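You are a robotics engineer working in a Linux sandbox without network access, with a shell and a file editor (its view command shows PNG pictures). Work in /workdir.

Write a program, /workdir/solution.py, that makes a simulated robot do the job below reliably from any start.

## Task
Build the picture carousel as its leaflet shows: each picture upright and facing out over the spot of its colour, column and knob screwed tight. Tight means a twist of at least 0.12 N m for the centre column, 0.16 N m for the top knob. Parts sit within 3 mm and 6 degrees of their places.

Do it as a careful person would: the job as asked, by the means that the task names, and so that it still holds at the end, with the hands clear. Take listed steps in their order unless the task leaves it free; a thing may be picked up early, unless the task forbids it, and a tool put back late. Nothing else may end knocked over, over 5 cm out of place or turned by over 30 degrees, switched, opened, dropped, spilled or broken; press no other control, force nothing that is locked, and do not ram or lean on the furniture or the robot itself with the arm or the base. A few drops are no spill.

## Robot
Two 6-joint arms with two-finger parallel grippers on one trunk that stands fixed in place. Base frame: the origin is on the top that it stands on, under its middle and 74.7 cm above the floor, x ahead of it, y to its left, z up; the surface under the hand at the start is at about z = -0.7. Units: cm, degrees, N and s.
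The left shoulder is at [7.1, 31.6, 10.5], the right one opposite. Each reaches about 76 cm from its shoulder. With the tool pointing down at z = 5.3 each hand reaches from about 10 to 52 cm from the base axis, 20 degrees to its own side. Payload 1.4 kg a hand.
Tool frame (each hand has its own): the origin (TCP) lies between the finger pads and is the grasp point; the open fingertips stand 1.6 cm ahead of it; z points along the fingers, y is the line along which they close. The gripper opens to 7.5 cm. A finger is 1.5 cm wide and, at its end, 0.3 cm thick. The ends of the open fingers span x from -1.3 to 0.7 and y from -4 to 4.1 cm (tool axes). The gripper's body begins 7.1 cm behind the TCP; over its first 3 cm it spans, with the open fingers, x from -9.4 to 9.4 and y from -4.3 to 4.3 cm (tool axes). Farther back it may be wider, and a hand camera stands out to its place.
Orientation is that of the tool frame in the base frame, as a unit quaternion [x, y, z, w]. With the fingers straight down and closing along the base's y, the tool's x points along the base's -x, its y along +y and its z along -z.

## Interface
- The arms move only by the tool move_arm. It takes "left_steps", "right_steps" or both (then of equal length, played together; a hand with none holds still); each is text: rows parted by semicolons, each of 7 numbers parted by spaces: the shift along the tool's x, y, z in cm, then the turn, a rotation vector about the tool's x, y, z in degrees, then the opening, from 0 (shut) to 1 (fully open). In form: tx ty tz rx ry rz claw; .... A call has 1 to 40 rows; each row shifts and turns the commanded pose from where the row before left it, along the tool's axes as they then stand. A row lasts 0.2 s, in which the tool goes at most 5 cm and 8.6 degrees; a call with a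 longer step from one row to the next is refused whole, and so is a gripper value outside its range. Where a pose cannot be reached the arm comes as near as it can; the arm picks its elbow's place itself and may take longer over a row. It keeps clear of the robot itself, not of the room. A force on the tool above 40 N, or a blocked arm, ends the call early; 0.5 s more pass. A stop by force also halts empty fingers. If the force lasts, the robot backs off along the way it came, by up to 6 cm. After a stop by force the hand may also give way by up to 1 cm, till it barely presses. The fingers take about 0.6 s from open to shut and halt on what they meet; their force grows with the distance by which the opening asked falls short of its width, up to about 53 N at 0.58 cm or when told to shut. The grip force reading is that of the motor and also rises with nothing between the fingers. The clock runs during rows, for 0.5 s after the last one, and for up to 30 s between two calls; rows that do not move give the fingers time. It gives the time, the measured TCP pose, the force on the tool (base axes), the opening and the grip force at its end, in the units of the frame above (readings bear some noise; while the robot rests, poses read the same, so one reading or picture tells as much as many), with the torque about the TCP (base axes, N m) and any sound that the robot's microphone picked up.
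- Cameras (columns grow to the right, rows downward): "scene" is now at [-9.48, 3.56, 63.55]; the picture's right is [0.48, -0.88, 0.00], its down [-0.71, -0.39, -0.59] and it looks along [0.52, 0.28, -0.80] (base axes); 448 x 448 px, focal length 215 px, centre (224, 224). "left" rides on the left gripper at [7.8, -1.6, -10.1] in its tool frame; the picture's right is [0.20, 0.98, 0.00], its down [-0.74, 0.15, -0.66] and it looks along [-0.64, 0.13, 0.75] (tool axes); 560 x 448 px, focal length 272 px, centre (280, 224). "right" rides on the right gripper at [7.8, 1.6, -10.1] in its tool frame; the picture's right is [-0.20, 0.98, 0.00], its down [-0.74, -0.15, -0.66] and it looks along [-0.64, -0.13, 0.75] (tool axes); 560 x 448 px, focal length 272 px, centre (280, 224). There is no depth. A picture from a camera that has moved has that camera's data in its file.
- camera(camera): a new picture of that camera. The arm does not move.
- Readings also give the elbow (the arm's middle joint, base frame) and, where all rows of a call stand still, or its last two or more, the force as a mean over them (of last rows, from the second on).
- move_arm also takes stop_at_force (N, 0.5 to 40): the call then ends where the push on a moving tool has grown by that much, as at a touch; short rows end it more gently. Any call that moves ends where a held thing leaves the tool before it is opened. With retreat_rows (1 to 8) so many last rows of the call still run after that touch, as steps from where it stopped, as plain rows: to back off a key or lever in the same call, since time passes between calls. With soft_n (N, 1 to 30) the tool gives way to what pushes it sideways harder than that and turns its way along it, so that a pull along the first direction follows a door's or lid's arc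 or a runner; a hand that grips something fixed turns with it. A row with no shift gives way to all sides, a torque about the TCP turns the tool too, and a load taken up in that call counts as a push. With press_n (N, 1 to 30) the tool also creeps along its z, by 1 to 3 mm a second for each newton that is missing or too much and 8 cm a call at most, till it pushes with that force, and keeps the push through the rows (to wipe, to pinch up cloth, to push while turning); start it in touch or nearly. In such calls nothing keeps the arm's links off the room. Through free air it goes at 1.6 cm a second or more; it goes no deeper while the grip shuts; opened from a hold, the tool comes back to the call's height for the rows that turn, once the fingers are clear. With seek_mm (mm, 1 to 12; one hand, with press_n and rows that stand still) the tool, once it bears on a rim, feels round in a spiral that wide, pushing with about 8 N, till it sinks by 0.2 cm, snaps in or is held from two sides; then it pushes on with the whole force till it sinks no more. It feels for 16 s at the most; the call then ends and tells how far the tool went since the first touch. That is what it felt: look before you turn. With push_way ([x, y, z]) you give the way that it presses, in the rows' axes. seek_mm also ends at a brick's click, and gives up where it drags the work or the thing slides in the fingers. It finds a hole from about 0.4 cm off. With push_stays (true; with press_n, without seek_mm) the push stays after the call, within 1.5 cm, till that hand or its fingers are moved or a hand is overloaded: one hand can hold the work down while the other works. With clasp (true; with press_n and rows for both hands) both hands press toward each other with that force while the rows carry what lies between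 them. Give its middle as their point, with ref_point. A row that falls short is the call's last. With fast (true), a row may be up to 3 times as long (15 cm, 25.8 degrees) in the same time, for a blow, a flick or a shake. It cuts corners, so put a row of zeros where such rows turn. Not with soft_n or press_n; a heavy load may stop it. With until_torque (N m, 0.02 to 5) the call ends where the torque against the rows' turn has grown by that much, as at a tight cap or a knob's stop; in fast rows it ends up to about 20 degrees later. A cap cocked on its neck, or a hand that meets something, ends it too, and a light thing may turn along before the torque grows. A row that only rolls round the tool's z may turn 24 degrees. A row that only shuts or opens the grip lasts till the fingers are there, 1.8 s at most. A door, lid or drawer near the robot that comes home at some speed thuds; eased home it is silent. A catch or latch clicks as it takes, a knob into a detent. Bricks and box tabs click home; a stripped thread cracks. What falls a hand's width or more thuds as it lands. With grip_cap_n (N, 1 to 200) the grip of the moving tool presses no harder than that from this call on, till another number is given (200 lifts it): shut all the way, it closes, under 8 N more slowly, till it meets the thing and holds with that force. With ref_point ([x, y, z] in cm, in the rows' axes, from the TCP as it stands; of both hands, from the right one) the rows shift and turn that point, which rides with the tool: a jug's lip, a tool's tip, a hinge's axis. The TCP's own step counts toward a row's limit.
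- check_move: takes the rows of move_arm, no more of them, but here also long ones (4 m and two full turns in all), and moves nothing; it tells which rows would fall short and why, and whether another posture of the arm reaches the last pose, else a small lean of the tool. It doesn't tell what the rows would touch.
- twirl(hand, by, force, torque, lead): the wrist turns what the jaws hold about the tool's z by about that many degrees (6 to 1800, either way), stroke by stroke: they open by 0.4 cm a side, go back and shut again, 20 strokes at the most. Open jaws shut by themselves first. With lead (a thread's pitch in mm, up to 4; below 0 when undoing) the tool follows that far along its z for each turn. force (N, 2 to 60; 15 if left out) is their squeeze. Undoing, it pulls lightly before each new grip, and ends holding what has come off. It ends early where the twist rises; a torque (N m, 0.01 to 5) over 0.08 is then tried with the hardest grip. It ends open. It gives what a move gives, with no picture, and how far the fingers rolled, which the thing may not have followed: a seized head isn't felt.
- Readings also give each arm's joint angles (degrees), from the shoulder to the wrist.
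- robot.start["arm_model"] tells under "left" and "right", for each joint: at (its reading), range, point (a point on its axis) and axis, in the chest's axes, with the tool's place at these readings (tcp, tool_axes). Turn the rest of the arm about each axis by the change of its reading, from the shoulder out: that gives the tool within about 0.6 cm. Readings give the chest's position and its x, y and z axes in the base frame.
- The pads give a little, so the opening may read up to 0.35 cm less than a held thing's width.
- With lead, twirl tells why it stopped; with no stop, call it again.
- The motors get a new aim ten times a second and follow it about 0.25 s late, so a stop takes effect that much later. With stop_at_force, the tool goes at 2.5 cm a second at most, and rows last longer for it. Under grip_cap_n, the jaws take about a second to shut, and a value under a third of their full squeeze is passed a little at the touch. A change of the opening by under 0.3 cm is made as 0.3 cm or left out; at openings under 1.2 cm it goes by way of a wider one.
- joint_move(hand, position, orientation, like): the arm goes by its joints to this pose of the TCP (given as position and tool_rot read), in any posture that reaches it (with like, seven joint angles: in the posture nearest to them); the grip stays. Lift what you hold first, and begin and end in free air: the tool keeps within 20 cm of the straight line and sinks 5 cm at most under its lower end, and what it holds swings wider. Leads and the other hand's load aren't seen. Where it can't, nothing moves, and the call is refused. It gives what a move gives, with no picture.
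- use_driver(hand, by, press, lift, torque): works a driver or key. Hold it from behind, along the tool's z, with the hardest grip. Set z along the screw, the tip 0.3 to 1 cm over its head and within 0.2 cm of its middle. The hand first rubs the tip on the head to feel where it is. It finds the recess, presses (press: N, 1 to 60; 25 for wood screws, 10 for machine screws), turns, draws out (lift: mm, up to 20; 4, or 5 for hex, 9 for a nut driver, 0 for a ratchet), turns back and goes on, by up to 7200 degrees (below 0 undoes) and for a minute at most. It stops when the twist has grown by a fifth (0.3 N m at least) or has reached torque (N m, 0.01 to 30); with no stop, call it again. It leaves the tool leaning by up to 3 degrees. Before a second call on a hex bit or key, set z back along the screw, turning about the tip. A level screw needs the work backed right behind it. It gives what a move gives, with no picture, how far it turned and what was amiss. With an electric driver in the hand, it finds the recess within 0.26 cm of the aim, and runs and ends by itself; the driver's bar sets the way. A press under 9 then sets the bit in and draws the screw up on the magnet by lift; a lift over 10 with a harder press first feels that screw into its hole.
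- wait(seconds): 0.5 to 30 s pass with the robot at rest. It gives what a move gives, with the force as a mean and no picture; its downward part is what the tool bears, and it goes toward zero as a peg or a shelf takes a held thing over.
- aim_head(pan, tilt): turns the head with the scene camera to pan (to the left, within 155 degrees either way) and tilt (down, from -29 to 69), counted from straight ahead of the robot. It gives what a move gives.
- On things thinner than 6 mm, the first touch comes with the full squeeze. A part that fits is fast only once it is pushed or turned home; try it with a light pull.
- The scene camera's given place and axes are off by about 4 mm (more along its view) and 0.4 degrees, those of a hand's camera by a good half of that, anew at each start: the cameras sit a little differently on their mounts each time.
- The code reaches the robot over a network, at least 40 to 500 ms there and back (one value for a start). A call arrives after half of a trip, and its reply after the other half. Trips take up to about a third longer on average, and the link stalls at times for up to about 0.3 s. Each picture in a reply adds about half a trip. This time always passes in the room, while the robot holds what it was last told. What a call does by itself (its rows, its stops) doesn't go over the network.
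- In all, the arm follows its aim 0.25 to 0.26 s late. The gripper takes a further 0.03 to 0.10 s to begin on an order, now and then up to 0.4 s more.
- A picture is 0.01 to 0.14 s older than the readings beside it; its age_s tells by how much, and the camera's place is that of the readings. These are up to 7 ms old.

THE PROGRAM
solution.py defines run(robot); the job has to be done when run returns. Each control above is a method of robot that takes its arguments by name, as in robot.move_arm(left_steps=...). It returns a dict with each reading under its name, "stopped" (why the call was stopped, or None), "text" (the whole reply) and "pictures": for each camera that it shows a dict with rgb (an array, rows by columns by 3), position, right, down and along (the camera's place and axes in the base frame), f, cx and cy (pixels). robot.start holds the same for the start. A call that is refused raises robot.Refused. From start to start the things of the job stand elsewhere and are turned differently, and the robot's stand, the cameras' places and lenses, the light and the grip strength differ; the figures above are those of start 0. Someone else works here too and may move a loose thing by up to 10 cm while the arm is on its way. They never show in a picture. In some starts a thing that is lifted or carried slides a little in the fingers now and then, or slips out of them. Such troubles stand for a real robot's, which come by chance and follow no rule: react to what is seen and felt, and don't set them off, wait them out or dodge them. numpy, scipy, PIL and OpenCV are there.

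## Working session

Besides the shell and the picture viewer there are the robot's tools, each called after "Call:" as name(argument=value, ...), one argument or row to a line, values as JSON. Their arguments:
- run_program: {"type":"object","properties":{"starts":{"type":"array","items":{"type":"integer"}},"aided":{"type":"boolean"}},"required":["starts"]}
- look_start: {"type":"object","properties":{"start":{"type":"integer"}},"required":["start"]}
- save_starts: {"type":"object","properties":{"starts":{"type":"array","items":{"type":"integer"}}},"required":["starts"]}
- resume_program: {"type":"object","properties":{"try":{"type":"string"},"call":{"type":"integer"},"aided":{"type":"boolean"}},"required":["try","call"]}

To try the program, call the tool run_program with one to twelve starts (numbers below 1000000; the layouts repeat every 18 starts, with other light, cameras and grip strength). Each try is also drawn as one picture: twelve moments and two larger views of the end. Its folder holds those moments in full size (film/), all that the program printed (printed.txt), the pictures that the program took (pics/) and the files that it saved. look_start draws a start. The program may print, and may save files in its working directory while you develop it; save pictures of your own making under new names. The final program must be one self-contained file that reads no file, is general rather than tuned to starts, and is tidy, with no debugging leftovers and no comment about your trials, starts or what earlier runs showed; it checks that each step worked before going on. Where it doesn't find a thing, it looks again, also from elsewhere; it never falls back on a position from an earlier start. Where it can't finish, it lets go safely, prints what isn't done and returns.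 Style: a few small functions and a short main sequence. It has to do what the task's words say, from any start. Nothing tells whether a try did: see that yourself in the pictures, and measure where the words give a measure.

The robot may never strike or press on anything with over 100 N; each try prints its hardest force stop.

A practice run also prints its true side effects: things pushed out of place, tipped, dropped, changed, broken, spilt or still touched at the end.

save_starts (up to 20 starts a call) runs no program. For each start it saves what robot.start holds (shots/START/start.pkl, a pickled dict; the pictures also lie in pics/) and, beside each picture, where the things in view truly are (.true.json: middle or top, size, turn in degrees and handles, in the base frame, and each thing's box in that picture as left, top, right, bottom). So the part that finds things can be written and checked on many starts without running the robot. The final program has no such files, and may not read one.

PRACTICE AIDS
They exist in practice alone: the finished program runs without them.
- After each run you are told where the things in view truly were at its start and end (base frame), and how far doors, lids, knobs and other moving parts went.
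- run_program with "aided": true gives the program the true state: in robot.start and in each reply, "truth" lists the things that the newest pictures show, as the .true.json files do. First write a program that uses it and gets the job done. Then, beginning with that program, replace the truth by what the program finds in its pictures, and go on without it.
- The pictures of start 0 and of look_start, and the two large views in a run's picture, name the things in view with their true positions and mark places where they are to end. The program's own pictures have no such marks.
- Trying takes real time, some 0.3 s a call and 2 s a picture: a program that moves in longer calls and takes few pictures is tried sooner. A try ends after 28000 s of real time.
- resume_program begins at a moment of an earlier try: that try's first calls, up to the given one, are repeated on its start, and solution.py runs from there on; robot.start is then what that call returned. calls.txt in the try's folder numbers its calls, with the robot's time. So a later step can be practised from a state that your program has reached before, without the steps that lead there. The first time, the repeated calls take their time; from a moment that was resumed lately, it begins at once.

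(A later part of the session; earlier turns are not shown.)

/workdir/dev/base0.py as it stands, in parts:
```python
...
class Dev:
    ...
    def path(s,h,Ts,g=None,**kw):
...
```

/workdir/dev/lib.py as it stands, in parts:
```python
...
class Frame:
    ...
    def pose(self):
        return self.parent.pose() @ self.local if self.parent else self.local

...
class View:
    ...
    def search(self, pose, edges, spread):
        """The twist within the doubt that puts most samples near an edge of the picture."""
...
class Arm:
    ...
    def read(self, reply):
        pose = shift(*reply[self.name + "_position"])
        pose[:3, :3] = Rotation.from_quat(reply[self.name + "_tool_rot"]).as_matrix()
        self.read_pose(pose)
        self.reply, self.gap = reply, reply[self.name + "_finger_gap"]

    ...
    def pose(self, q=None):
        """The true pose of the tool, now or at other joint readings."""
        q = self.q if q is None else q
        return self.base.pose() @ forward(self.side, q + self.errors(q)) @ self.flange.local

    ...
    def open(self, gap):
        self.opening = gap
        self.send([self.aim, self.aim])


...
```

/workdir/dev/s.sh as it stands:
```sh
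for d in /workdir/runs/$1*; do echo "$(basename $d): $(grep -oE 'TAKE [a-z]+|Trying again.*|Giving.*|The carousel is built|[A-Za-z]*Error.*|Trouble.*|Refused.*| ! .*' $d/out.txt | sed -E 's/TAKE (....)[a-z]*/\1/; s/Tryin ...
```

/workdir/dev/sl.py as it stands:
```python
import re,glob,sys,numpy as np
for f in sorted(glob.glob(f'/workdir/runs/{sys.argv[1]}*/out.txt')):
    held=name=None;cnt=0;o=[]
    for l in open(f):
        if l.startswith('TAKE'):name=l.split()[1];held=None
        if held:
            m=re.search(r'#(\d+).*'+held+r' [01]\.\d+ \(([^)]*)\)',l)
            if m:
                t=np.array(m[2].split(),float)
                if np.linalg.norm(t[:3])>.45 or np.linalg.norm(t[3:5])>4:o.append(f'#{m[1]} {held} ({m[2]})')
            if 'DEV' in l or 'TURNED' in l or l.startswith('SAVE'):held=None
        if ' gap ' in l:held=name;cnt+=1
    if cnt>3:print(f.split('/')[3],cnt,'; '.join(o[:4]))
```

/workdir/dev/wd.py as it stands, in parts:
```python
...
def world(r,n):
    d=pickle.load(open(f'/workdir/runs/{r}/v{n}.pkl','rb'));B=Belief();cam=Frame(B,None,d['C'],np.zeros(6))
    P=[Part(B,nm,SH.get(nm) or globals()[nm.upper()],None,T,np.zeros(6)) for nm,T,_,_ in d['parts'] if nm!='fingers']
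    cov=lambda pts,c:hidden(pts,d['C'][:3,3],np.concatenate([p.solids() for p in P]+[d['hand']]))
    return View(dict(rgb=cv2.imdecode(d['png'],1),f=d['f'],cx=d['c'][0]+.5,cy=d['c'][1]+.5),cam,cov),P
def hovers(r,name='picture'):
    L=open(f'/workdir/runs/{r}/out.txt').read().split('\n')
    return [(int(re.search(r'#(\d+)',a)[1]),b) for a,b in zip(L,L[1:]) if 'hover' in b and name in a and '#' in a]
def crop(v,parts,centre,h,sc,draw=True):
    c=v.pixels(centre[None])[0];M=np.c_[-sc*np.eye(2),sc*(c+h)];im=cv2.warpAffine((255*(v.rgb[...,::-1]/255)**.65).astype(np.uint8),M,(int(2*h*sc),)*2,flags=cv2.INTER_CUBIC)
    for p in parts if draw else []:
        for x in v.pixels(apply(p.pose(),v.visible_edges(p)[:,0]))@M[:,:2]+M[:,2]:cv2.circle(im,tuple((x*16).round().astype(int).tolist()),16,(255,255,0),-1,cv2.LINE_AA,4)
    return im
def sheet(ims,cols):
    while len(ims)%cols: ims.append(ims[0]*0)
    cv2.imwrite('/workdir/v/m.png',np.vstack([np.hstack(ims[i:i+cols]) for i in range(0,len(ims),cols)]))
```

Call:
run_program(
  starts=[108,109,110,111,112,113,114,115,118,119,120,122],
  aided=true,
)

```text
start 108: the program ran to its end; ended at 1838 s after 974 calls; force stops 0; side effects: pc table on the floor; pc post on the floor; pc post on the floor; pc post on the floor; pc post on the floor; pc post on the floor; picture: runs/034_start108/film.png
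truly, at the start (base frame, cm): carousel foot middle [24.4, 12.1, 0.8], turned 128.0 degrees; turntable middle [25.5, 34.0, 1.6], turned -18.0 degrees; grooved post middle [46.2, 37.8, 5.1], turned -63.0 degrees; grooved post middle [46.0, 33.0, 5.1], turned -63.0 degrees; grooved post middle [45.7, 28.2, 5.1], turned -63.0 degrees; grooved post middle [51.0, 37.5, 5.1], turned -63.0 degrees; grooved post middle [50.8, 32.7, 5.1], turned -63.0 degrees; grooved post middle [50.5, 27.9, 5.1], turned -63.0 degrees; small red picture middle [30.3, -10.6, 4.1], turned -93.0 degrees; small yellow picture middle [24.6, -1.4, 4.1], turned -93.0 degrees; small green picture middle [37.0, -2.2, 4.1], turned -93.0 degrees; small blue picture middle [24.1, -10.2, 4.1], turned -93.0 degrees; small orange picture middle [36.5, -10.9, 4.1], turned -93.0 degrees; small purple picture middle [30.8, -1.8, 4.1], turned -93.0 degrees; carousel roof middle [23.9, 55.6, 0.3], turned -70.0 degrees; centre column middle [49.7, 43.0, 4.5], turned -86.0 degrees
truly, at the end (base frame, cm): carousel foot middle [24.4, 12.1, 0.8], turned 128.0 degrees; turntable middle [-9.1, 68.5, -68.0], turned -177.0 degrees; grooved post middle [-1.6, 92.2, -73.2], turned -31.0 degrees; grooved post middle [-9.1, 45.9, -73.7], turned -10.0 degrees; grooved post middle [-26.2, 67.9, -73.7], turned -37.0 degrees; small red picture middle [-0.1, 91.0, -74.2], turned 101.0 degrees; small green picture middle [0.0, 73.5, -74.5], turned -143.0 degrees; small blue picture middle [-32.0, 94.9, -74.5], turned -5.0 degrees; small orange picture middle [-18.8, 72.6, -74.5], turned 76.0 degrees; small purple picture middle [-22.2, 78.1, -74.3], turned -108.0 degrees; carousel roof middle [-72.7, 119.3, -73.7],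 turned 146.0 degrees; top knob middle [35.5, 14.6, 0.4], turned 19.0 degrees

start 109: the program ran to its end; ended at 2024 s after 1066 calls; force stops 0; side effects: none; picture: runs/034_start109/film.png
truly, at the start (base frame, cm): carousel foot middle [35.1, 10.1, 0.9], turned -65.0 degrees; nylon glide middle [44.6, -7.9, 0.4], turned 85.0 degrees; nylon glide middle [44.3, -11.5, 0.4], turned 85.0 degrees; turntable middle [30.6, 32.6, 1.7], turned -10.0 degrees; grooved post middle [47.9, 31.2, 5.2], turned -66.0 degrees; grooved post middle [47.3, 26.5, 5.2], turned -66.0 degrees; grooved post middle [46.8, 21.7, 5.2], turned -66.0 degrees; grooved post middle [52.6, 30.7, 5.2], turned -66.0 degrees; grooved post middle [52.1, 25.9, 5.2], turned -66.0 degrees; grooved post middle [51.6, 21.2, 5.2], turned -66.0 degrees; small red picture middle [29.3, -16.2, 4.1], turned -96.0 degrees; small yellow picture middle [24.2, -6.7, 4.1], turned -96.0 degrees; small green picture middle [36.5, -8.1, 4.1], turned -96.0 degrees; small blue picture middle [23.2, -15.5, 4.1], turned -96.0 degrees; small orange picture middle [35.5, -16.9, 4.1], turned -96.0 degrees; small purple picture middle [30.3, -7.4, 4.1], turned -96.0 degrees
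truly, at the end (base frame, cm): turntable middle [35.1, 10.1, 4.0], turned -81.0 degrees; grooved post middle [34.1, 16.6, 7.7], turned -21.0 degrees; grooved post middle [40.3, 14.2, 7.7], turned -81.0 degrees; grooved post middle [41.3, 7.7, 7.7], turned -21.0 degrees; grooved post middle [30.0, 5.9, 7.7], turned -21.0 degrees; grooved post middle [36.2, 3.6, 7.7], turned -81.0 degrees; grooved post middle [29.0, 12.4, 7.7], turned 39.0 degrees; small red picture middle [38.8, 5.7, 7.8], turned 38.0 degrees; small yellow picture middle [40.7, 11.0, 7.8], turned 99.0 degrees; small green picture middle [37.2, 15.4, 7.8], turned 159.0 degrees; small blue picture middle [31.5, 14.5, 7.8], turned -141.0 degrees; small orange picture middle [29.5, 9.2, 7.8], turned -82.0 degrees; small purple picture middle [20.7, 22.6, -0.4], turned -22.0 degrees; carousel roof middle [33.7, 52.8, 0.3], turned -18.0 degrees; brass collar middle [43.9, -13.0, 0.3], turned 82.0 degrees; centre column middle [35.1, 10.1, 10.5], turned 156.0 degrees

start 110: the program ran to its end; ended at 1873 s after 923 calls; force stops 0; side effects: pc table on the floor; pc post on the floor; pc post on the floor; pc post on the floor; pc post on the floor; pc post on the floor; picture: runs/034_start110/film.png
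truly, at the start (base frame, cm): carousel foot middle [23.8, 17.2, 0.8], turned -122.0 degrees; turntable middle [24.8, 35.8, 1.6], turned -89.0 degrees; grooved post middle [38.7, 40.8, 5.1], turned -63.0 degrees; grooved post middle [38.5, 36.0, 5.1], turned -63.0 degrees; grooved post middle [38.2, 31.3, 5.1], turned -63.0 degrees; grooved post middle [43.5, 40.6, 5.1], turned -63.0 degrees; grooved post middle [43.3, 35.8, 5.1], turned -63.0 degrees; grooved post middle [43.0, 31.0, 5.1], turned -63.0 degrees; small red picture middle [22.8, -7.5, 4.1], turned -93.0 degrees; small yellow picture middle [17.1, 1.6, 4.1], turned -93.0 degrees; small green picture middle [29.5, 0.9, 4.1], turned -93.0 degrees; small blue picture middle [16.6, -7.1, 4.1], turned -93.0 degrees; small orange picture middle [29.0, -7.9, 4.1], turned -93.0 degrees; small purple picture middle [23.3, 1.3, 4.1], turned -93.0 degrees; carousel roof middle [27.8, 59.2, 0.3], turned -3.0 degrees; brass collar middle [39.0, -7.1, 0.2], turned 88.0 degrees
truly, at the end (base frame, cm): carousel foot middle [23.8, 17.2, 0.8], turned -123.0 degrees; turntable middle [-20.7, 63.1, -72.4], turned 33.0 degrees; grooved post middle [-20.4, 56.5, -68.7], turned 152.0 degrees; small blue picture middle [-23.3, 58.0, -68.5], turned -28.0 degrees; small orange picture middle [-17.5, 58.3, -68.5], turned 33.0 degrees; carousel roof middle [-20.8, 63.1, -63.1], turned 33.0 degrees; top knob middle [13.8, 54.9, 0.4], turned 25.0 degrees

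start 111: the program ran to its end; ended at 4258 s after 3352 calls; force stops 0; side effects: none; picture: runs/034_start111/film.png
truly, at the start (base frame, cm): carousel foot middle [18.8, 9.0, 0.8], turned -30.0 degrees; nylon glide middle [43.5, -7.7, 0.3], turned 83.0 degrees; turntable middle [30.2, 31.3, 1.6], turned -95.0 degrees; grooved post middle [43.3, 35.8, 5.1], turned -61.0 degrees; grooved post middle [43.2, 31.0, 5.1], turned -61.0 degrees; grooved post middle [43.0, 26.2, 5.1], turned -61.0 degrees; grooved post middle [48.1, 35.7, 5.1], turned -61.0 degrees; grooved post middle [48.0, 30.9, 5.1], turned -61.0 degrees; grooved post middle [47.8, 26.1, 5.1], turned -61.0 degrees; small red picture middle [29.0, -13.1, 4.0], turned -91.0 degrees; small yellow picture middle [23.0, -4.2, 4.0], turned -91.0 degrees; small green picture middle [35.4, -4.4, 4.0], turned -91.0 degrees; small blue picture middle [22.8, -12.9, 4.0], turned -91.0 degrees; small orange picture middle [35.2, -13.2, 4.0], turned -91.0 degrees; small purple picture middle [29.2, -4.3, 4.0], turned -91.0 degrees; carousel roof middle [28.3, 53.7, 0.2], turned 168.0 degrees
truly, at the end (base frame, cm): turntable middle [18.8, 9.0, 3.8], turned 144.0 degrees; grooved post middle [12.8, 6.3, 7.6], turned -156.0 degrees; grooved post middle [18.1, 2.4, 7.6], turned 144.0 degrees; grooved post middle [24.1, 5.1, 7.6], turned -156.0 degrees; grooved post middle [19.5, 15.5, 7.6], turned -156.0 degrees; grooved post middle [24.8, 11.6, 7.6], turned -96.0 degrees; grooved post middle [13.5, 12.9, 7.6], turned 144.0 degrees; small red picture middle [13.1, 9.7, 7.7], turned -96.0 degrees; small yellow picture middle [15.4, 4.4, 7.7], turned -37.0 degrees; small orange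 picture middle [22.1, 13.6, 7.7], turned 143.0 degrees; carousel roof middle [18.8, 8.9, 13.1], turned -36.0 degrees; brass collar middle [18.8, 8.9, 14.4], turned 76.0 degrees; top knob middle [18.8, 9.0, 15.9], turned -120.0 degrees

start 112: the program ran to its end; ended at 1706 s after 1025 calls; force stops 0; side effects: none; picture: runs/034_start112/film.png
truly, at the start (base frame, cm): carousel foot middle [27.7, 29.6, 1.1], turned 92.0 degrees; turntable middle [19.8, 51.2, 1.9], turned -16.0 degrees; grooved post middle [44.3, 55.8, 5.4], turned -63.0 degrees; grooved post middle [44.1, 51.0, 5.4], turned -63.0 degrees; grooved post middle [43.8, 46.2, 5.4], turned -63.0 degrees; grooved post middle [49.1, 55.5, 5.4], turned -63.0 degrees; grooved post middle [48.9, 50.7, 5.4], turned -63.0 degrees; grooved post middle [48.6, 45.9, 5.4], turned -63.0 degrees; small red picture middle [28.6, 7.4, 4.3], turned -93.0 degrees; small yellow picture middle [22.9, 16.5, 4.3], turned -93.0 degrees; small green picture middle [35.2, 15.8, 4.3], turned -93.0 degrees; small blue picture middle [22.4, 7.7, 4.3], turned -93.0 degrees; small orange picture middle [34.8, 7.0, 4.3], turned -93.0 degrees; small purple picture middle [29.1, 16.1, 4.3], turned -93.0 degrees; carousel roof middle [14.7, 73.6, 0.5], turned -101.0 degrees; centre column middle [51.4, 61.1, 4.8], turned -95.0 degrees
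truly, at the end (base frame, cm): turntable middle [27.7, 29.6, 4.2], turned -60.0 degrees; grooved post middle [24.4, 35.3, 7.9], turned 0.0 degrees; grooved post middle [31.1, 24.0, 7.9], turned 61.0 degrees; grooved post middle [24.5, 23.9, 7.9], turned 1.0 degrees; grooved post middle [21.1, 29.6, 7.9], turned 61.0 degrees; small orange picture middle [22.8, 26.8, 8.0], turned -60.0 degrees; small purple picture middle [27.7, 23.9, 8.0], turned 0.0 degrees; carousel roof middle [27.8, 29.6, 13.4], turned -180.0 degrees; brass collar middle [27.7, 29.6, 14.8], turned 101.0 degrees; centre column middle [27.7, 29.6, 10.7], turned -73.0 degrees; top knob middle [13.4, 55.4, 0.6], turned 12.0 degrees

start 113: the program ran to its end; ended at 1705 s after 991 calls; force stops 0; side effects: pc table on the floor; pc post on the floor; pc post on the floor; pc post on the floor; pc post on the floor; pc post on the floor; picture: runs/034_start113/film.png
truly, at the start (base frame, cm): carousel foot middle [25.9, -0.1, 0.5], turned 10.0 degrees; nylon glide middle [41.8, -9.7, 0.0], turned 98.0 degrees; nylon glide middle [42.3, -13.2, 0.0], turned 98.0 degrees; turntable middle [22.0, 24.7, 1.3], turned 19.0 degrees; grooved post middle [40.1, 27.0, 4.8], turned -59.0 degrees; grooved post middle [40.1, 22.2, 4.8], turned -59.0 degrees; grooved post middle [40.2, 17.4, 4.8], turned -59.0 degrees; grooved post middle [44.9, 27.0, 4.8], turned -59.0 degrees; grooved post middle [44.9, 22.2, 4.8], turned -59.0 degrees; grooved post middle [45.0, 17.4, 4.8], turned -59.0 degrees; small red picture middle [27.7, -22.4, 3.8], turned -89.0 degrees; small yellow picture middle [21.4, -13.7, 3.8], turned -89.0 degrees; small green picture middle [33.8, -13.5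, 3.8], turned -89.0 degrees; small blue picture middle [21.5, -22.5, 3.8], turned -89.0 degrees; small orange picture middle [33.9, -22.3, 3.8], turned -89.0 degrees; small purple picture middle [27.6, -13.6, 3.8], turned -89.0 degrees
truly, at the end (base frame, cm): carousel foot middle [25.9, 0.0, 0.5], turned 10.0 degrees; grooved post middle [-12.2, -47.9, -74.0], turned 165.0 degrees; grooved post middle [-34.6, -71.3, -74.0], turned 70.0 degrees; grooved post middle [-30.0, -85.4, -74.0], turned 73.0 degrees; grooved post middle [-21.8, -81.1, -73.7], turned -110.0 degrees; small orange picture middle [-25.2, -77.8, -74.8], turned -158.0 degrees; small purple picture middle [-37.9, -76.9, -74.8], turned 102.0 degrees; carousel roof middle [-37.8, -61.6, -73.8], turned 26.0 degrees; top knob middle [14.0, -52.7, 0.1], turned -169.0 degrees

start 114: the program ran to its end; ended at 1124 s after 596 calls; force stops 0; side effects: none; picture: runs/034_start114/film.png
truly, at the start (base frame, cm): carousel foot middle [38.7, 10.0, 1.0], turned -147.0 degrees; nylon glide middle [43.8, -8.0, 0.5], turned 85.0 degrees; nylon glide middle [43.5, -11.6, 0.5], turned 85.0 degrees; nylon glide middle [43.2, -15.2, 0.5], turned 85.0 degrees; turntable middle [22.9, 31.0, 1.8], turned -166.0 degrees; grooved post middle [45.3, 31.8, 5.3], turned -65.0 degrees; grooved post middle [44.9, 27.0, 5.3], turned -65.0 degrees; grooved post middle [44.5, 22.2, 5.3], turned -65.0 degrees; grooved post middle [50.1, 31.4, 5.3], turned -65.0 degrees; grooved post middle [49.7, 26.6, 5.3], turned -65.0 degrees; grooved post middle [49.3, 21.8, 5.3], turned -65.0 degrees; small red picture middle [28.2, -16.2, 4.3], turned -95.0 degrees; small yellow picture middle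 [22.8, -6.9, 4.3], turned -95.0 degrees; small green picture middle [35.1, -7.9, 4.3], turned -95.0 degrees; small blue picture middle [22.0, -15.7, 4.3], turned -95.0 degrees; small orange picture middle [34.4, -16.7, 4.3], turned -95.0 degrees
truly, at the end (base frame, cm): carousel foot middle [38.7, 10.0, 1.0], turned -147.0 degrees; nylon glide middle [40.9, 6.4, 1.3], turned 105.0 degrees; nylon glide middle [27.5, 19.9, 0.1], turned 117.0 degrees; nylon glide middle [43.2, -15.2, 0.5], turned 85.0 degrees; turntable middle [22.9, 31.0, 1.8], turned -166.0 degrees; grooved post middle [45.3, 31.8, 5.3], turned -65.0 degrees; grooved post middle [44.9, 27.0, 5.3], turned -65.0 degrees; grooved post middle [44.5, 22.2, 5.3], turned -65.0 degrees; grooved post middle [50.1, 31.4, 5.3], turned -65.0 degrees; grooved post middle [49.7, 26.6, 5.3], turned -65.0 degrees; grooved post middle [49.3, 21.8, 5.3], turned -65.0 degrees; small red picture middle [28.2, -16.2, 4.3], turned -95.0 degrees; small yellow picture middle [22.8, -6.9, 4.3], turned -95.0 degrees; small green picture middle [35.1, -7.9, 4.3], turned -95.0 degrees; small blue picture middle [22.0, -15.7, 4.3], turned -95.0 degrees; small orange picture middle [34.4, -16.7, 4.3], turned -95.0 degrees

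start 115: the program ran to its end; ended at 1591 s after 949 calls; force stops 0; side effects: none; picture: runs/034_start115/film.png
truly, at the start (base frame, cm): carousel foot middle [23.2, -2.4, 0.6], turned 8.0 degrees; nylon glide middle [41.3, -10.5, 0.1], turned 81.0 degrees; nylon glide middle [40.7, -14.0, 0.1], turned 81.0 degrees; nylon glide middle [40.1, -17.6, 0.1], turned 81.0 degrees; turntable middle [24.8, 19.0, 1.4], turned 146.0 degrees; grooved post middle [44.7, 20.0, 4.9], turned -67.0 degrees; grooved post middle [44.2, 15.2, 4.9], turned -67.0 degrees; grooved post middle [43.6, 10.4, 4.9], turned -67.0 degrees; grooved post middle [49.5, 19.4, 4.9], turned -67.0 degrees; grooved post middle [49.0, 14.6, 4.9], turned -67.0 degrees; grooved post middle [48.4, 9.9, 4.9], turned -67.0 degrees; small red picture middle [26.1, -27.4, 3.8], turned -97.0 degrees; small yellow picture middle [20.9, -17.9, 3.8], turned -97.0 degrees; small green picture middle [33.2, -19.4, 3.8], turned -97.0 degrees; small blue picture middle [19.9, -26.7, 3.8], turned -97.0 degrees; small orange picture middle [32.2, -28.1, 3.8], turned -97.0 degrees
truly, at the end (base frame, cm): carousel foot middle [23.2, -2.4, 0.6], turned 8.0 degrees; turntable middle [-7.1, -72.6, 1.4], turned 55.0 degrees; grooved post middle [-9.9, -66.6, 5.1], turned -5.0 degrees; grooved post middle [-13.7, -72.0, 5.1], turned -66.0 degrees; small yellow picture middle [-11.8, -69.3, 5.2], turned -124.0 degrees; carousel roof middle [-7.1, -72.5, 10.6], turned 175.0 degrees; top knob middle [30.8, -8.6, 0.1], turned 20.0 degrees

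start 118: the program ran to its end; ended at 1645 s after 999 calls; force stops 0; side effects: pc table on the floor; pc post on the floor; pc post on the floor; pc post on the floor; pc post on the floor; pc post on the floor; picture: runs/034_start118/film.png
truly, at the start (base frame, cm): carousel foot middle [19.8, -3.1, 1.1], turned -66.0 degrees; nylon glide middle [45.4, -14.7, 0.6], turned 86.0 degrees; nylon glide middle [45.1, -18.3, 0.6], turned 86.0 degrees; nylon glide middle [44.9, -21.9, 0.6], turned 86.0 degrees; turntable middle [29.0, 19.2, 1.9], turned 13.0 degrees; grooved post middle [44.7, 22.1, 5.4], turned -60.0 degrees; grooved post middle [44.6, 17.3, 5.4], turned -60.0 degrees; grooved post middle [44.6, 12.5, 5.4], turned -60.0 degrees; grooved post middle [49.5, 22.0, 5.4], turned -60.0 degrees; grooved post middle [49.4, 17.2, 5.4], turned -60.0 degrees; grooved post middle [49.4, 12.4, 5.4], turned -60.0 degrees; small red picture middle [31.2, -27.0, 4.3], turned -90.0 degrees; small yellow picture middle [25.1, -18.2, 4.3], turned -90.0 degrees; small green picture middle [37.5, -18.3, 4.3], turned -90.0 degrees; small blue picture middle [25.0, -27.0, 4.3], turned -90.0 degrees; small orange picture middle [37.4, -27.1, 4.3], turned -90.0 degrees
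truly, at the end (base frame, cm): carousel foot middle [19.8, -3.1, 1.1], turned -66.0 degrees; nylon glide middle [23.7, -1.3, 1.4], turned 87.0 degrees; nylon glide middle [16.4, -0.6, 1.4], turned 113.0 degrees; nylon glide middle [19.3, -7.2, 1.4], turned 89.0 degrees; turntable middle [-24.5, -62.4, -72.1], turned -3.0 degrees; grooved post middle [-20.9, -56.9, -68.4], turned -62.0 degrees; small red picture middle [-19.4, -59.9, -68.3], turned 118.0 degrees; small yellow picture middle [-24.2, -56.7, -68.3], turned 178.0 degrees; carousel roof middle [-24.5, -62.5, -62.9], turned 177.0 degrees; top knob middle [12.8, -56.1, 0.6], turned -162.0 degrees

start 119: the program ran to its end; ended at 1048 s after 583 calls; force stops 0; side effects: none; picture: runs/034_start119/film.png
truly, at the start (base frame, cm): carousel foot middle [33.2, 38.9, 1.1], turned 100.0 degrees; turntable middle [12.8, 53.4, 1.9], turned 122.0 degrees; grooved post middle [41.9, 63.0, 5.4], turned -58.0 degrees; grooved post middle [42.1, 58.2, 5.4], turned -58.0 degrees; grooved post middle [42.2, 53.4, 5.4], turned -58.0 degrees; grooved post middle [46.7, 63.2, 5.4], turned -58.0 degrees; grooved post middle [46.9, 58.4, 5.4], turned -58.0 degrees; grooved post middle [47.0, 53.6, 5.4], turned -58.0 degrees; small red picture middle [30.6, 13.4, 4.4], turned -88.0 degrees; small yellow picture middle [24.1, 21.9, 4.4], turned -88.0 degrees; small green picture middle [36.5, 22.4, 4.4], turned -88.0 degrees; small blue picture middle [24.4, 13.1, 4.4], turned -88.0 degrees; small orange picture middle [36.8, 13.6, 4.4], turned -88.0 degrees; small purple picture middle [30.3, 22.2, 4.4], turned -88.0 degrees; carousel roof middle [16.9, 77.5, 0.6], turned -93.0 degrees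; centre column middle [46.8, 70.1, 4.8], turned -120.0 degrees
truly, at the end (base frame, cm): turntable middle [26.0, 40.0, 4.2], turned -102.0 degrees; grooved post middle [19.7, 38.0, 7.9], turned -162.0 degrees; grooved post middle [24.7, 33.6, 7.9], turned -102.0 degrees; grooved post middle [30.9, 35.6, 7.9], turned -162.0 degrees; grooved post middle [21.1, 44.4, 7.9], turned -102.0 degrees; grooved post middle [27.4, 46.5, 7.9], turned -162.0 degrees; grooved post middle [32.3, 42.1, 7.9], turned -102.0 degrees; small red picture middle [8.9, 58.0, -0.2], turned 75.0 degrees; small yellow picture middle [24.1, 21.9, 4.4], turned -88.0 degrees; small green picture middle [36.5, 22.4, 4.4], turned -88.0 degrees; small blue picture middle [24.4, 13.1, 4.4], turned -88.0 degrees; small orange picture middle [36.8, 13.6, 4.4], turned -88.0 degrees; small purple picture middle [30.3, 22.2, 4.4], turned -88.0 degrees; carousel roof middle [16.9, 77.5, 0.6], turned -93.0 degrees; brass collar middle [44.4, 14.9, 0.5], turned 94.0 degrees; centre column middle [26.0, 40.0, 10.7], turned 83.0 degrees

start 120: the program ran to its end; ended at 696 s after 372 calls; force stops 0; side effects: none; picture: runs/034_start120/film.png
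truly, at the start (base frame, cm): carousel foot middle [22.8, 29.3, 0.8], turned 130.0 degrees; turntable middle [11.6, 50.6, 1.6], turned 73.0 degrees; grooved post middle [38.5, 54.3, 5.1], turned -57.0 degrees; grooved post middle [38.8, 49.5, 5.1], turned -57.0 degrees; grooved post middle [39.1, 44.8, 5.1], turned -57.0 degrees; grooved post middle [43.3, 54.6, 5.1], turned -57.0 degrees; grooved post middle [43.6, 49.8, 5.1], turned -57.0 degrees; grooved post middle [43.9, 45.0, 5.1], turned -57.0 degrees; small red picture middle [28.4, 4.4, 4.0], turned -87.0 degrees; small yellow picture middle [21.6, 12.9, 4.0], turned -87.0 degrees; small green picture middle [34.0, 13.6, 4.0], turned -87.0 degrees; small blue picture middle [22.2, 4.1, 4.0], turned -87.0 degrees; small orange picture middle [34.5, 4.8, 4.0], turned -87.0 degrees; small purple picture middle [27.8, 13.2, 4.0], turned -87.0 degrees; carousel roof middle [29.0, 74.6, 0.2], turned -170.0 degrees; centre column middle [34.7, 62.0, 4.5], turned -52.0 degrees
truly, at the end (base frame, cm): carousel foot middle [22.8, 29.3, 0.8], turned 130.0 degrees; turntable middle [24.8, 28.3, 4.3], turned -102.0 degrees; grooved post middle [38.5, 54.3, 5.1], turned -57.0 degrees; grooved post middle [36.6, 32.4, 4.5], turned -29.0 degrees; grooved post middle [31.5, 30.1, 7.2], turned -102.0 degrees; grooved post middle [43.3, 54.6, 5.1], turned -57.0 degrees; grooved post middle [43.6, 49.8, 5.1], turned -57.0 degrees; grooved post middle [43.9, 45.0, 5.1], turned -57.0 degrees; small red picture middle [28.4, 4.4, 4.0], turned -87.0 degrees; small yellow picture middle [21.6, 12.9, 4.0], turned -87.0 degrees; small green picture middle [34.0, 13.6, 4.0], turned -87.0 degrees; small blue picture middle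 [22.2, 4.1, 4.0], turned -87.0 degrees; small orange picture middle [34.5, 4.8, 4.0], turned -87.0 degrees; small purple picture middle [27.8, 13.2, 4.0], turned -87.0 degrees; carousel roof middle [29.0, 74.6, 0.2], turned -170.0 degrees; brass collar middle [41.8, 12.1, 0.2], turned 92.0 degrees

start 122: the program ran to its end; ended at 1689 s after 1015 calls; force stops 0; side effects: none; picture: runs/034_start122/film.png
truly, at the start (base frame, cm): carousel foot middle [22.2, -20.5, 0.7], turned -7.0 degrees; nylon glide middle [47.1, -31.0, 0.2], turned 86.0 degrees; nylon glide middle [46.8, -34.6, 0.2], turned 86.0 degrees; nylon glide middle [46.5, -38.2, 0.2], turned 86.0 degrees; turntable middle [22.1, -0.3, 1.5], turned -90.0 degrees; grooved post middle [42.0, 6.1, 5.0], turned -55.0 degrees; grooved post middle [42.3, 1.4, 5.0], turned -55.0 degrees; grooved post middle [42.7, -3.4, 5.0], turned -55.0 degrees; grooved post middle [46.7, 6.5, 5.0], turned -55.0 degrees; grooved post middle [47.1, 1.7, 5.0], turned -55.0 degrees; grooved post middle [47.5, -3.0, 5.0], turned -55.0 degrees; small red picture middle [32.9, -44.0, 3.9], turned -85.0 degrees; small yellow picture middle [26.0, -35.7, 3.9], turned -85.0 degrees; small green picture middle [38.3, -34.7, 3.9], turned -85.0 degrees; small orange picture middle [39.0, -43.5, 3.9], turned -85.0 degrees; small purple picture middle [32.1, -35.2, 3.9], turned -85.0 degrees
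truly, at the end (base frame, cm): carousel foot middle [22.2, -20.5, 0.7], turned -7.0 degrees; turntable middle [18.6, -22.9, 3.8], turned -51.0 degrees; grooved post middle [24.6, -22.2, 8.4], turned 9.0 degrees; grooved post middle [20.4, -17.2, 8.4], turned 69.0 degrees; grooved post middle [13.9, -18.2, 7.5], turned 8.0 degrees; grooved post middle [11.6, -24.3, 6.6], turned 70.0 degrees; small yellow picture middle [22.4, -19.7, 8.5], turned 131.0 degrees; small green picture middle [17.1, -17.7, 8.1], turned -171.0 degrees; small blue picture middle [12.7, -21.3, 7.2], turned -111.0 degrees; carousel roof middle [17.5, -23.9, 13.4], turned -168.0 degrees; brass collar middle [17.3, -24.1, 14.7], turned 121.0 degrees; centre column middle [17.8, -23.6, 10.3], turned -37.0 degrees; top knob middle [11.9, -57.5, 0.2], turned -150.0 degrees
```

```bash
cd /workdir; sed -i 's/Trying again.\*|/Trying again.*|Giving.*|The carousel is built|/' dev/s.sh; sh dev/s.sh 034 | sed 's/colu pict/cp/g' | cut -c1-620; python3 dev/sl.py 034
```

```text
034_start108: 3 glid turn colu 6 post cp cp cp cp cp cp roof coll knob ~ turntable is not where it was. ! move_arm heard: thud, thud, thud, thud 3 ~ turntable is not where it was. Giving up, since the knob is out of reach. Not done: knob. 
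034_start109: 3 glid turn colu 6 post pict cp cp ~ picture does not go in. cp cp cp 2 ~ picture does not go in. ~ turntable is not where it was. ~ left hand could not be lined up. Giving up, since the left hand could not be lined up. Not done: pictures, roof, collar, knob. 
034_start110: 3 glid turn colu 6 post cp cp cp cp cp cp roof coll knob 3 ~ turntable is not where it was. ~ knob is out of reach. Giving up, since the knob is out of reach. Not done: knob. 
034_start111: 3 glid turn colu 6 post pict cp cp cp cp cp roof coll knob ~ knob does not get tight. knob The carousel is built 
034_start112: 3 glid turn colu 6 post cp cp cp cp cp cp roof coll knob 2 ~ knob does not go in. 2 ~ knob is out of reach. Giving up, since the knob is out of reach. Not done: knob. 
034_start113: 3 glid turn colu 6 post colu 2 pict 2 colu 2 pict 2 cp cp roof coll knob ~ turntable is not where it was. ! move_arm heard: thud, thud, thud, thud MOVED turntable (6.2 1.2 -1.7) 5 tilt 118 MOVED carousel roof (-.2 - 2 ~ turntable is not where it was. ~ knob is out of reach. Giving up, since the knob is out of reach. Not done: knob. 
034_start114: 2 glid 4 ~ glide does not go in. Giving up, since the glide does not go in. Not done: glides, turntable, column, posts, pictures, roof, collar, 
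034_start115: 3 glid turn colu 6 post 2 cp cp cp cp cp cp roof coll knob 4 ~ turntable is not where it was. Giving up, since the knob is out of reach. Not done: knob. 
034_start118: 3 glid turn colu 6 post 2 cp cp cp cp cp cp roof coll knob ~ turntable is not where it was. ! move_arm heard: thud, thud MOVED turntable (.5 -.8 -1.7) 0 tilt 1 MOVED red picture (1.0 -1.7 -1.6) 2 tilt  3 ~ knob is out of reach. Giving up, since the knob is out of reach. Not done: knob. 
034_start119: glid ~ foot is not where it was. glid ~ glide is not where it was. glid ~ glide is not where it was. 2 glid ! move_arm left hand out of reach, approached as far as the arm can: row 19 (row 19: the arm would meet the r turn colu 6 post cp ~ left hand could not be lined up. 3 ~ picture is out of reach. Giving up, since the picture is out of reach. Not done: pictures, roof, collar, knob. 
034_start120: 3 glid turn colu 2 post 4 ~ turntable is not where it was. Giving up, since the turntable is not where it was. Not done: posts, pictures, roof, collar, knob. 
034_start122: 3 glid turn colu 6 post cp cp cp cp cp cp roof coll knob 2 ~ turntable is not where it was. 2 ~ knob is out of reach. Giving up, since the knob is out of reach. Not done: knob. 
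034_start108 26 #91 post (.0 -.1 -1.2 -1.7 -.2 .6); #144 picture (-.2 .0 -.6 .1 .9 .0)
034_start109 22 #143 picture (.4 .1 .3 .7 -3.9 .7); #200 picture (-.6 -.1 -.2 -.6 4.2 -.0); #217 picture (-.7 -.0 -.1 -.2 6.0 .2); #270 picture (-.6 -.0 .1 -.3 3.6 .9)
034_start110 26 
034_start111 26 #105 post (.0 -.0 -1.3 .4 -.1 1.1); #186 picture (-.4 -.0 -.3 -.0 3.7 -.6); #195 roof (-.1 -.2 -.7 -1.7 1.3 -.2)
034_start112 26 
034_start113 26 #46 turntable (.6 -.2 -.0 -3.1 -12.4 -4.9); #84 post (-.0 -.5 -.1 -1.9 .2 .2)
034_start115 27 #177 picture (-.3 .1 -.7 .3 1.9 .2)
034_start118 27 #147 picture (-.7 .0 .1 -.0 2.9 1.6); #192 picture (.5 -.0 -.2 -.5 -4.2 -.3); #231 knob (.4 -.0 -.3 .1 -1.2 -.1)
034_start119 13 #47 glide (.0 -.0 -.2 2.8 12.0 .0); #141 picture (1.8 .4 .5 2.7 -10.5 -.8)
034_start120 7 #72 post (-.0 .0 -.6 .5 .2 .5)
034_start122 26 #163 picture (-.5 .1 -.1 .5 3.3 -.3)
```

```bash
cd /workdir; sed -n '/TAKE knob/,$p' runs/034_start115/out.txt | head -22 | cut -c1-330
```

```text
TAKE knob t=1270.7 call=799 right pitch 10 [7, 13, 114, 39, 88, 2]
  #226 tray 0.77 , knob 0.79  m2.9 m0.2
  #227 tray 0.80 , knob 0.79  m0.2
  #228 tray 0.70 , knob 0.63  pad 1.04 (-.08 -.02) gap 2.58
  #229 knob 0.56 
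  #230 turntable 0.75 , knob 0.68 
  #231 turntable 0.77 , knob 0.69  m2.9 m0.8 m0.4
  #232 turntable 0.70 , knob 0.70  m0.5
   hover (-.09 .03 .77) (1 -2 -0) F -1 dip (.10 .07 -.00) (0 0 -0) F 4 (-.55 .07 -.00) (-.55 .07 -.00) TOUCH
  #233 turntable 0.74 , knob 0.73  m4.4 m1.7 m1.7 m1.1 m0.7
  #234 turntable 0.74 , knob 0.72  m0.4
   hover (-.09 -.01 .71) (0 -1 2) F 2 dip (.09 .07 -.13) (-0 0 2) F 0 (.09 .07 -.13) (.09 .07 -.13) (.09 -.00 -.06) (-.12 -.01 -.09) (.00 .02 -.14) (-.17 -.04 -.10) (.05 -.03 -.15) (-.09 -.07 -.14) (-.04 .06 -.15) feel (-.04 .06 -.15) (0 -0 -0) F 3
  #235 turntable 0.74 , knob 0.71  m1.6 m0.9 m0.8
  #236 turntable 0.73 , knob 0.73  m0.9
   hover (-.29 -.10 1.02) (0 -2 3) F -1 dip (.06 .03 -.17) (0 -0 3) F 1 (.06 .03 -.17) (.06 .03 -.17) (.05 -.04 -.16) (-.10 -.03 -.14) (.07 .08 -.17) (-.12 -.01 -.14) (.03 -.03 -.14) (-.10 -.05 -.14) (.02 .07 -.16) feel (.02 .07 -.16) (0 -0 -0) F 0 MOVED turntable (.0 .0 .3) -1 tilt 0
  #237 turntable 0.72 (-.0 -.0 .4 -.1 .5 -.9), knob 0.60  m1.2 MOVED turntable (-.3 -.4 .6) 0 tilt 0 m3.3 MOVED turntable (.2 .3 .2) 1 tilt 1 m1.3 m1.3 m1.2
  #238 turntable 0.32 NO Trying again, since the turntable is not where it was.
 MOVED turntable (.1 .1 3.1) 0 tilt 2 MOVED turntable (-26.0 -70.3 -6.5) -172 tilt 0 MOVED red picture (-28.0 -39.6 -.4) -88 tilt 0 MOVED yellow picture (-28.4 -51.6 1.4) -28 tilt 0 MOVED green picture (-40.8 -55.8 -.2) 33 tilt 0 MOVED blue picture (-23.0 -51.8 -.5) 91 tilt 0 MOVED orange picture (-30.0 -47.9 -.2) 153 tilt 0 MOV
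  #239 picture rack 0.71 (-.7 .4 1.3 -.1 -.0 -.0), turntable 0.25 NO , post rack 0.71 (-1.0 -.5 1.1 -.0 .1 -.4), tray 0.94 (-.1 .0 .4 -.0 -.1 .3)
  #240 turntable 0.11 NO 
  #241 turntable 0.19 NO 
  #242 turntable 0.19 NO  MOVED turntable (1.9 -.3 .0) -2 tilt 0
```

```bash
cd /workdir; cat > dev/en.py <<'E'
# en.py RUNPAT PART : entry attempts in short
import re,glob,sys
for f in sorted(glob.glob(f'/workdir/runs/{sys.argv[1]}*/out.txt')):
  for seg in re.split(r'\nTAKE ',open(f).read())[1:]:
    if not seg.startswith(sys.argv[2]) or 'hover' not in seg:continue
    o=[f.split('/')[3][-3:],re.search(r'(left|right) pitch \S+',seg)[0]]
    for m in re.finditer(r'(dip|feel|press) (\([^)]*\)) (\([^)]*\)) F (-?\d+)|TOUCH|MOVED turntable (\([^)]*\))|Trying again|( s\d+/\d+/\d+:[-.0-9]+)',seg):
        if m[1]:o.append(f'{m[1][0]}{m[2]}'+(m[3] if max(abs(float(x)) for x in m[3][1:-1].split()[:2])>2 else '')+f'F{m[4]}')
        elif m[5]:
            if max(abs(float(x)) for x in m[5][1:-1].split())>.15:o.append('M'+m[5])
        elif m[6]:o.append(m[6].split(':')[1].replace('0.','.'))
        else:o.append(m[0][:3])
        if m[0]=='Trying again':break
    print(' '.join(o)[:int(sys.argv[3]) if len(sys.argv)>3 else 500])
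E
python3 dev/en.py '03[0-4]' knob 480; echo; python3 dev/en.py 034 column 260
```

```text
t10 right pitch 15 d(.04 .08 -.21)F3 f(.04 .08 -.21)F3 p(.05 .07 -.19)F4 .03 Try
rt7 right pitch 15 d(.11 .05 -.48)F1 f(.11 .05 -.48)F1 p(.09 .08 -.48)F3 .08 .15 Try
rt3 right pitch 20 d(.04 .14 -.32)F1 TOU d(-.01 .03 -.27)F1 f(-.01 .03 -.27)F1 p(-.11 .13 -.25)F5 .08 Try
rt5 right pitch 15 d(.03 -.06 .13)F4 TOU d(-.04 .07 -.08)F2 f(-.00 .06 -.10)F2 d(.03 .05 -.16)F0 f(.01 .09 -.16)F0 d(-.00 .14 -.16)F0 f(.01 .13 -.17)F0 d(-.07 .01 -.18)F0 f(-.01 .08 -.14)F3 d(.04 .04 -.21)F1 f(.04 .04 -.21)F1 p(.03 .05 -.16)F4 p(-.00 .11 -.16)F6 p(-.00 .08 -.19)F5 .07 .07 .08 .07 .09 .05 .12 .07 .08 .06 .11 .06 .22 .34
rt7 right pitch 15 d(.18 .10 -.15)F3 TOU d(-.16 .02 -.22)F1 f(-.16 .02 -.22)F1 p(-.25 .09 -.18)F4 p(-.24 .09 -.19)F5 p(-.26 .08 -.22)F7 .07 .11 .12 .3 .33 .35 .32 .35 .43 .4 .42 .45
108 left pitch 20 d(.12 -.14 .07)F6 TOU d(.10 -.08 -.03)F3 f(-.06 .07 -.09)F4 M(-.4 .3 .6) Try
110 left pitch 15 d(-.03 .03 .00)F5 TOU d(.16 -.18 -.04)F3 f(.01 .16 -.08)F5 M(-.4 .5 .8) Try
111 right pitch 15 d(.07 -.03 .01)F2 TOU d(-.08 -.02 -.11)F0 f(-.09 -.09 -.10)F-1 d(.07 .03 .01)F1 f(.10 .34 .08)F-3 d(-.05 .08 -.08)F1 f(.02 .02 -.12)F-1 d(-.08 .10 -.19)F0 f(-.06 -.01 -.18)F-2 d(-.22 -.05 -.04)F2 f(.03 .01 -.05)F-1 d(.02 -.06 -.10)F0 f(.05 .01 -.06)F-2 d(-.01 .03 -.20)F0 f(-.01 .03 -.20)F0 p(-.08 .05 -.17)F4 p(-.06 .04 -.19)F5 p(-.06 .06 -.22)F5 -.05 -.06 .01 .01 .0 .01 -.02 .05 -.01 .06 -.02 -.02 .01 .0 -.02 .03 .04 -.02 .06 -.01 .08 -.04 .03 -.03 .05 -.01
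112 left pitch 15 d(.06 -.08 .07)F6 TOU d(.05 -.09 -.03)F4 f(-.04 .15 -.03)F7 d(.05 -.07 -.00)F3 f(.02 .16 -.03)F6 d(.06 -.08 -.05)F3 f(-.03 .15 -.04)F6 d(.10 -.04 -.03)F4 f(-.03 .22 -.01)F5 d(.01 -.09 -.03)F3 f(-.02 .12 -.05)F7 d(-.00 .01 -.06)F3 f(-.02 .19 -.05)F6 d(-.01 .01 -.07)F2 f(-.03 .16 -.05)F8 Try
113 right pitch 10 d(-.01 .14 -.05)F2 TOU d(-.02 .02 -.13)F2 f(-.12 .06 -.12)F1 d(-.04 .03 -.13)F1 f(-.02 .03 -.11)F3 d(-.05 -.00 -.13)F1 f(-.02 .03 -.15)F-1 M(-.3 -.2 .8) Try
115 right pitch 10 d(.10 .07 -.00)F4 TOU d(.09 .07 -.13)F0 f(-.04 .06 -.15)F3 d(.06 .03 -.17)F1 f(.02 .07 -.16)F0 M(.0 .0 .3) M(-.3 -.4 .6) M(.2 .3 .2) Try
118 right pitch 15 d(.07 -.01 -.04)F3 TOU d(.06 -.01 -.11)F2 f(-.10 .09 -.11)F1 d(.17 .07 -.13)F1 f(.02 .07 -.13)F7 d(.04 .03 -.14)F0 f(.04 .05 -.13)F6 d(.11 .12 -.14)F1 f(.01 .07 -.14)F5 d(.08 .07 -.16)F0 f(.01 .12 -.15)F8 d(.11 .06 -.12)F2 f(-.02 .11 -.11)F2 M(-.2 .2 .6) Try
122 right pitch 20 d(.11 -.06 .12)F7 TOU d(.16 .02 .02)F6 f(-.05 .06 -.02)F8 d(.09 -.10 .00)F5 f(-.02 .06 -.04)F7 d(.07 .09 -.02)F4 f(-.02 .00 -.04)F8 d(.15 .13 .00)F4 f(.02 .11 -.05)F7 M(-1.1 -.3 1.0) Try

108 left pitch 5 d(.06 -.12 -.16)F5 TOU d(-.01 -.06 -.36)F1 f(-.01 -.06 -.36)F1 p(-.03 -.05 -.38)F2 .06 .1 .04 .07 .05 .06 .26
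109 left pitch 10 d(.07 -.14 -.20)F3 TOU d(.00 -.08 -.49)F3 f(.00 -.08 -.49)F3 p(-.06 -.12 -.48)F5 .05 .01 .04 .03 .06 .09 .05 .05 .26
110 left pitch 10 d(.17 -.07 -.10)F4 TOU d(-.05 -.04 -.43)F1 f(-.05 -.04 -.43)F1 p(-.09 -.07 -.42)F3 .06 .02 .06 .06 .07 .06 M(.1 -.1 -.2) .06 .06 .29
111 left pitch 0 d(-.03 .01 -.16)F4 TOU d(-.00 -.04 -.33)F2 f(-.00 -.04 -.33)F2 p(-.02 .09 -.33)F3 .08 .08 .05 .07 .09 M(-.1 .0 -.2) .08 .28
112 left pitch 30 d(-.06 -.05 -.09)F6 TOU d(.08 -.04 -.00)F4 f(-.07 -.02 -.36)F4 p(-.10 .05 -.34)F2 .02 .02 .04 .04 .08 .03 .04 .04 .23
113 left pitch 10 d(.03 .10 -.11)F3 TOU d(.00 -.06 -.38)F2 f(.00 -.06 -.38)F2 p(.01 -.09 -.38)F4 .08 .02 .02 .06 .04 .03 .05 .05 .32
115 left pitch 15 d(.04 .03 -.04)F3 TOU d(-.02 .05 -.40)F0 f(-.02 .05 -.40)F0 p(-.07 -.01 -.39)F2 .07 .06 .07 .06 .07 .05 .1 .05 .32
118 left pitch 15 d(-.04 -.10 -.17)F3 TOU d(.06 -.00 -.31)F1 f(.06 -.00 -.31)F1 p(.06 .05 -.30)F3 .08 .05 -.02 .05 .05 .01 M(.0 .0 -.2) .03 .02 .26
119 left pitch 30 d(.11 -.08 .01)F4 TOU d(-.06 -.21 -.04)F5 f(.07 .09 -.39)F1 p(.04 .08 -.37)F4 .08 .05 .08 .07 .07 .06 .08 .04 .28
120 left pitch 10 d(.01 -.17 -.04)F8 TOU d(-.07 -.02 -.40)F4 f(-.07 -.02 -.40)F4 p(-.06 -.01 -.43)F5 .06 .05 .06 .01 -.02 .01 .01 .05 .29
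122 left pitch 30 M(.0 .0 -.3) d(-.05 -.11 -.07)F0 TOU d(.01 -.09 -.04)F1 f(-.18 .01 -.40)F6 p(-.18 -.12 -.41)F5 .08 .09 .08 .1 .03 .09 .04 .1 .13 .09 .08 .02 .11 .08 .06 .05 .29
```

```bash
cd /workdir; sed -n '/TAKE knob/,$p' runs/034_start111/out.txt | grep -vE '^  #[0-9]+ turntable 0.[0-9]* , knob|hover' | sed -E 's/MOVED turntable \([^)]*\)/T/g; s/ tilt 0//g' | cut -c1-1500; grep -h "knob.*ERR" runs/034_start1{08,10,12,13,22}/out.txt | head; sed -n '/TAKE roof/,/TAKE knob/p' runs/034_start112/out.txt | grep -E "hover|press|DEV" | cut -c1-300
```

```text
TAKE knob t=1191.4 call=746 right pitch 15 [22, 20, 104, 37, 89, 2]
  #211 tray 0.77 (.0 -.1 .3 .1 -.7 -.1), knob 0.83  m2.2 m0.7
  #212 tray 0.68 , knob 0.76  m1.4 m0.3
  #213 tray 0.74 , knob 0.76  m0.7
  #214 tray 0.68 , knob 0.68  pad 1.13 (-.07 -.11) gap 2.52
  #215 knob 0.62 
   press (-.08 .05 -.17) (0 -1 -0) F 4 (-.08 .05 .23)
   press (-.06 .04 -.19) (0 -1 -0) F 5 (-.06 .04 .21)
   press (-.06 .06 -.22) (0 -1 -0) F 5 (-.06 .06 .18) s1/3/5:-0.05 s1/32/31:-0.06 s1/32/30:0.01 s1/32/27:0.01 s1/32/32:0.0 s1/32/30:0.01 s1/32/30:-0.02 s1/32/29:0.05 s1/32/27:-0.01 s1/32/28:0.06 s1/32/26:-0.02 s1/32/28:-0.02 s1/32/26:0.01 s1/32/26:0.0 s1/32/25:-0.02 s1/32/29:0.03 s1/32/25:0.04 s1/32/27:-0.02 s1/32/25:0.06 s1/32/26:-0.01 s1/32/26:0.08 s1/32/26:-0.04 s1/32/26:0.03 s1/32/27:-0.03 s1/32/26:0.05 s1/32/28:-0.01 s1/32/25:0.03 s1/32/28:-0.02 s1/32/27:-0.02 s1/32/30:0.0 s1/32/27:0.0 s1/32/26:0.0 s1/32/25:0.03 s1/32/29:0.01 s1/32/23:-0.02 s1/32/28:-0.02 s1/32/26:0.01 s1/32/26:-0.01 s1/32/25:0.01 s1/32/26:-0.04 s1/32/24:0.01 s1/32/28:0.04 s1/32/28:0.01 s1/32/27:-0.03 s1/32/26:0.03 s1/32/26:0.01 s1/32/25:0.0 s1/32/28:0.03 s1/32/31:-0.03 s1/32/27:0.03 s1/32/26:0.05 s1/32/26:0.03 s1/32/26:0.04 s1/32/26:-0.02 s1/32/28:-0.01 s1/32/27:-0.01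 s1/32/25:-0.01 s1/32/26:0.05 s1/32/28:0.01 s1/32/26:0.02 s1/32/26:0.03 s1/32/26:0.06 s1/32/29:0.07 s1/32/26:0.02 s1/32/25:0.01 s1/32/27:-0.02 s1/32/29:0.01 s1/32/27:0.03 s1/32/25:0.01 s1/32/26:0.0 s1/32/30:0.01 s1/32/24:0.02 s1/32/29:0.02 s1/32/27:-0.01 s1/32/30:0.06 s1/32/25:0.04 s1/32/29:0.02 s1/32/25:0.02 s1/32/26:0.02 s1/32/26:0.01 s1/32/26:0.0 s1/32/27:0.05 s1/32/27:-0.02 s1/32/26:0.01 s1/32/27:0.01 s1/32/25:0.01 s1/32/27:0.05 s1/32/25:0.01 s1/32/23:-0.01 s1/32/25:-0.02 T 0 tilt 3 T 0 s1/32/30:0.01 s1/32/26:0.02 s1/32/32:0.04 s1/32/27:-0.02 s1/32/27:0.04 s1/32/28:0.03 s1/32/24:0.01 s1/32/30:0.03 s1/32/26:-0.01 s1/32/29:0.07 s1/32/30:0
  #231 turntable 0.26 NO Trying again, since the knob does not get tight.
 SYNC True (-.0 -.7 2.4 -1.5 -.1 -.1)
  #232 picture rack 0.73 (-.1 -.1 .2 -.0 -.1 -.2), turntable 0.60 (-.0 -.0 -.1 .1 .1 -3.9), post rack 0.77 (-.4 -.1 .4 -.0 -.0 -.3), tray 0.83 (-.4 .1 .6 -.0 -.1 .2)
TAKE knob t=4098.4 call=3266 left pitch 15 [58, -10, 103, 72, 90, 0]
  #236 turntable 0.49 (.0 -.1 .1 -.3 .6 -22.5) ERR (.01 -.00 -.28) z 13.35 0
SAVE c3345 call 3345 t 4243.4
The carousel is built.
   hover (-.14 -.32 .80) (2 -1 0) F -2 dip (.07 -.04 -1.45) (-5 2 -0) F -2 (.07 -.04 -1.45) (.07 -.04 -1.45) (.07 -.04 -1.45) feel (.07 -.04 -1.45) (-5 2 -0) F -2
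   press (.07 -.13 -3.44) (-0 -0 -0) F 5 (.07 -.13 .01)
  #207 turntable 0.74 , roof 0.78  (-.02 -.01 .01) DEV (-.02 -.01 .01 -.06 .12 .06)
   hover (-.08 .13 .66) (-1 -2 -1) F 0 dip (.04 -.05 .10) (1 0 -1) F 6 (.04 -.05 .10) (.04 -.05 .10) TOUCH (.04 -.05 -.00) (.09 -.04 .04) (-.03 -.01 .04) (.09 .01 .02) (-.09 -.05 .05) (.10 .11 .03) (-.04 -.07 -.00) (.16 .14 .04) feel (.16 .14 .04) (-0 -1 0) F 6
   hover (-.40 .39 1.54) (-2 -4 -1) F -1 dip (-.03 .08 .02) (1 1 -1) F 6 (-.03 .08 .02) (-.03 .08 .02) TOUCH (-.03 .08 -.00) (.19 .05 .04) (-.27 -.07 -.15) (.03 .01 -.50) (-.32 -.12 -.90) (-.32 -.12 -.90) feel (-.32 -.12 -.90) (-0 1 0) F 2
   press (-.15 -.06 -1.48) (-0 -0 0) F 1 (-.15 -.06 .17)
  #217 turntable 0.75 , collar 0.78  (-.03 -.05 .07) DEV (-.03 -.05 .07 .38 -.18 .02)
```

```bash
cd /workdir; for r in 112 115 108; do grep -B1 "hover" runs/034_start$r/out.txt | grep knob | sed -n 2p | cut -c1-60; done; python3 - <<'E'
import sys;sys.path.insert(0,'dev')
from wd import *
ims=[]
for r in ('112','115','108'):
    n=hovers('034_start'+r,'knob')[1][0];v,P=world('034_start'+r,n);k=[p for p in P if p.name in('knob','column','collar','roof')]
    c=[p for p in P if p.name=='knob'][0].pose()[:3,3]
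    ims+=[crop(v,k,c,55,4,False),crop(v,k,c,55,4)]
sheet(ims[::2]+ims[1::2],3)
E
```

```text
  #226 turntable 0.83 , knob 0.72  m0.2
  #234 turntable 0.74 , knob 0.72  m0.4
  #243 turntable 0.79 , knob 0.79  m0.3
```

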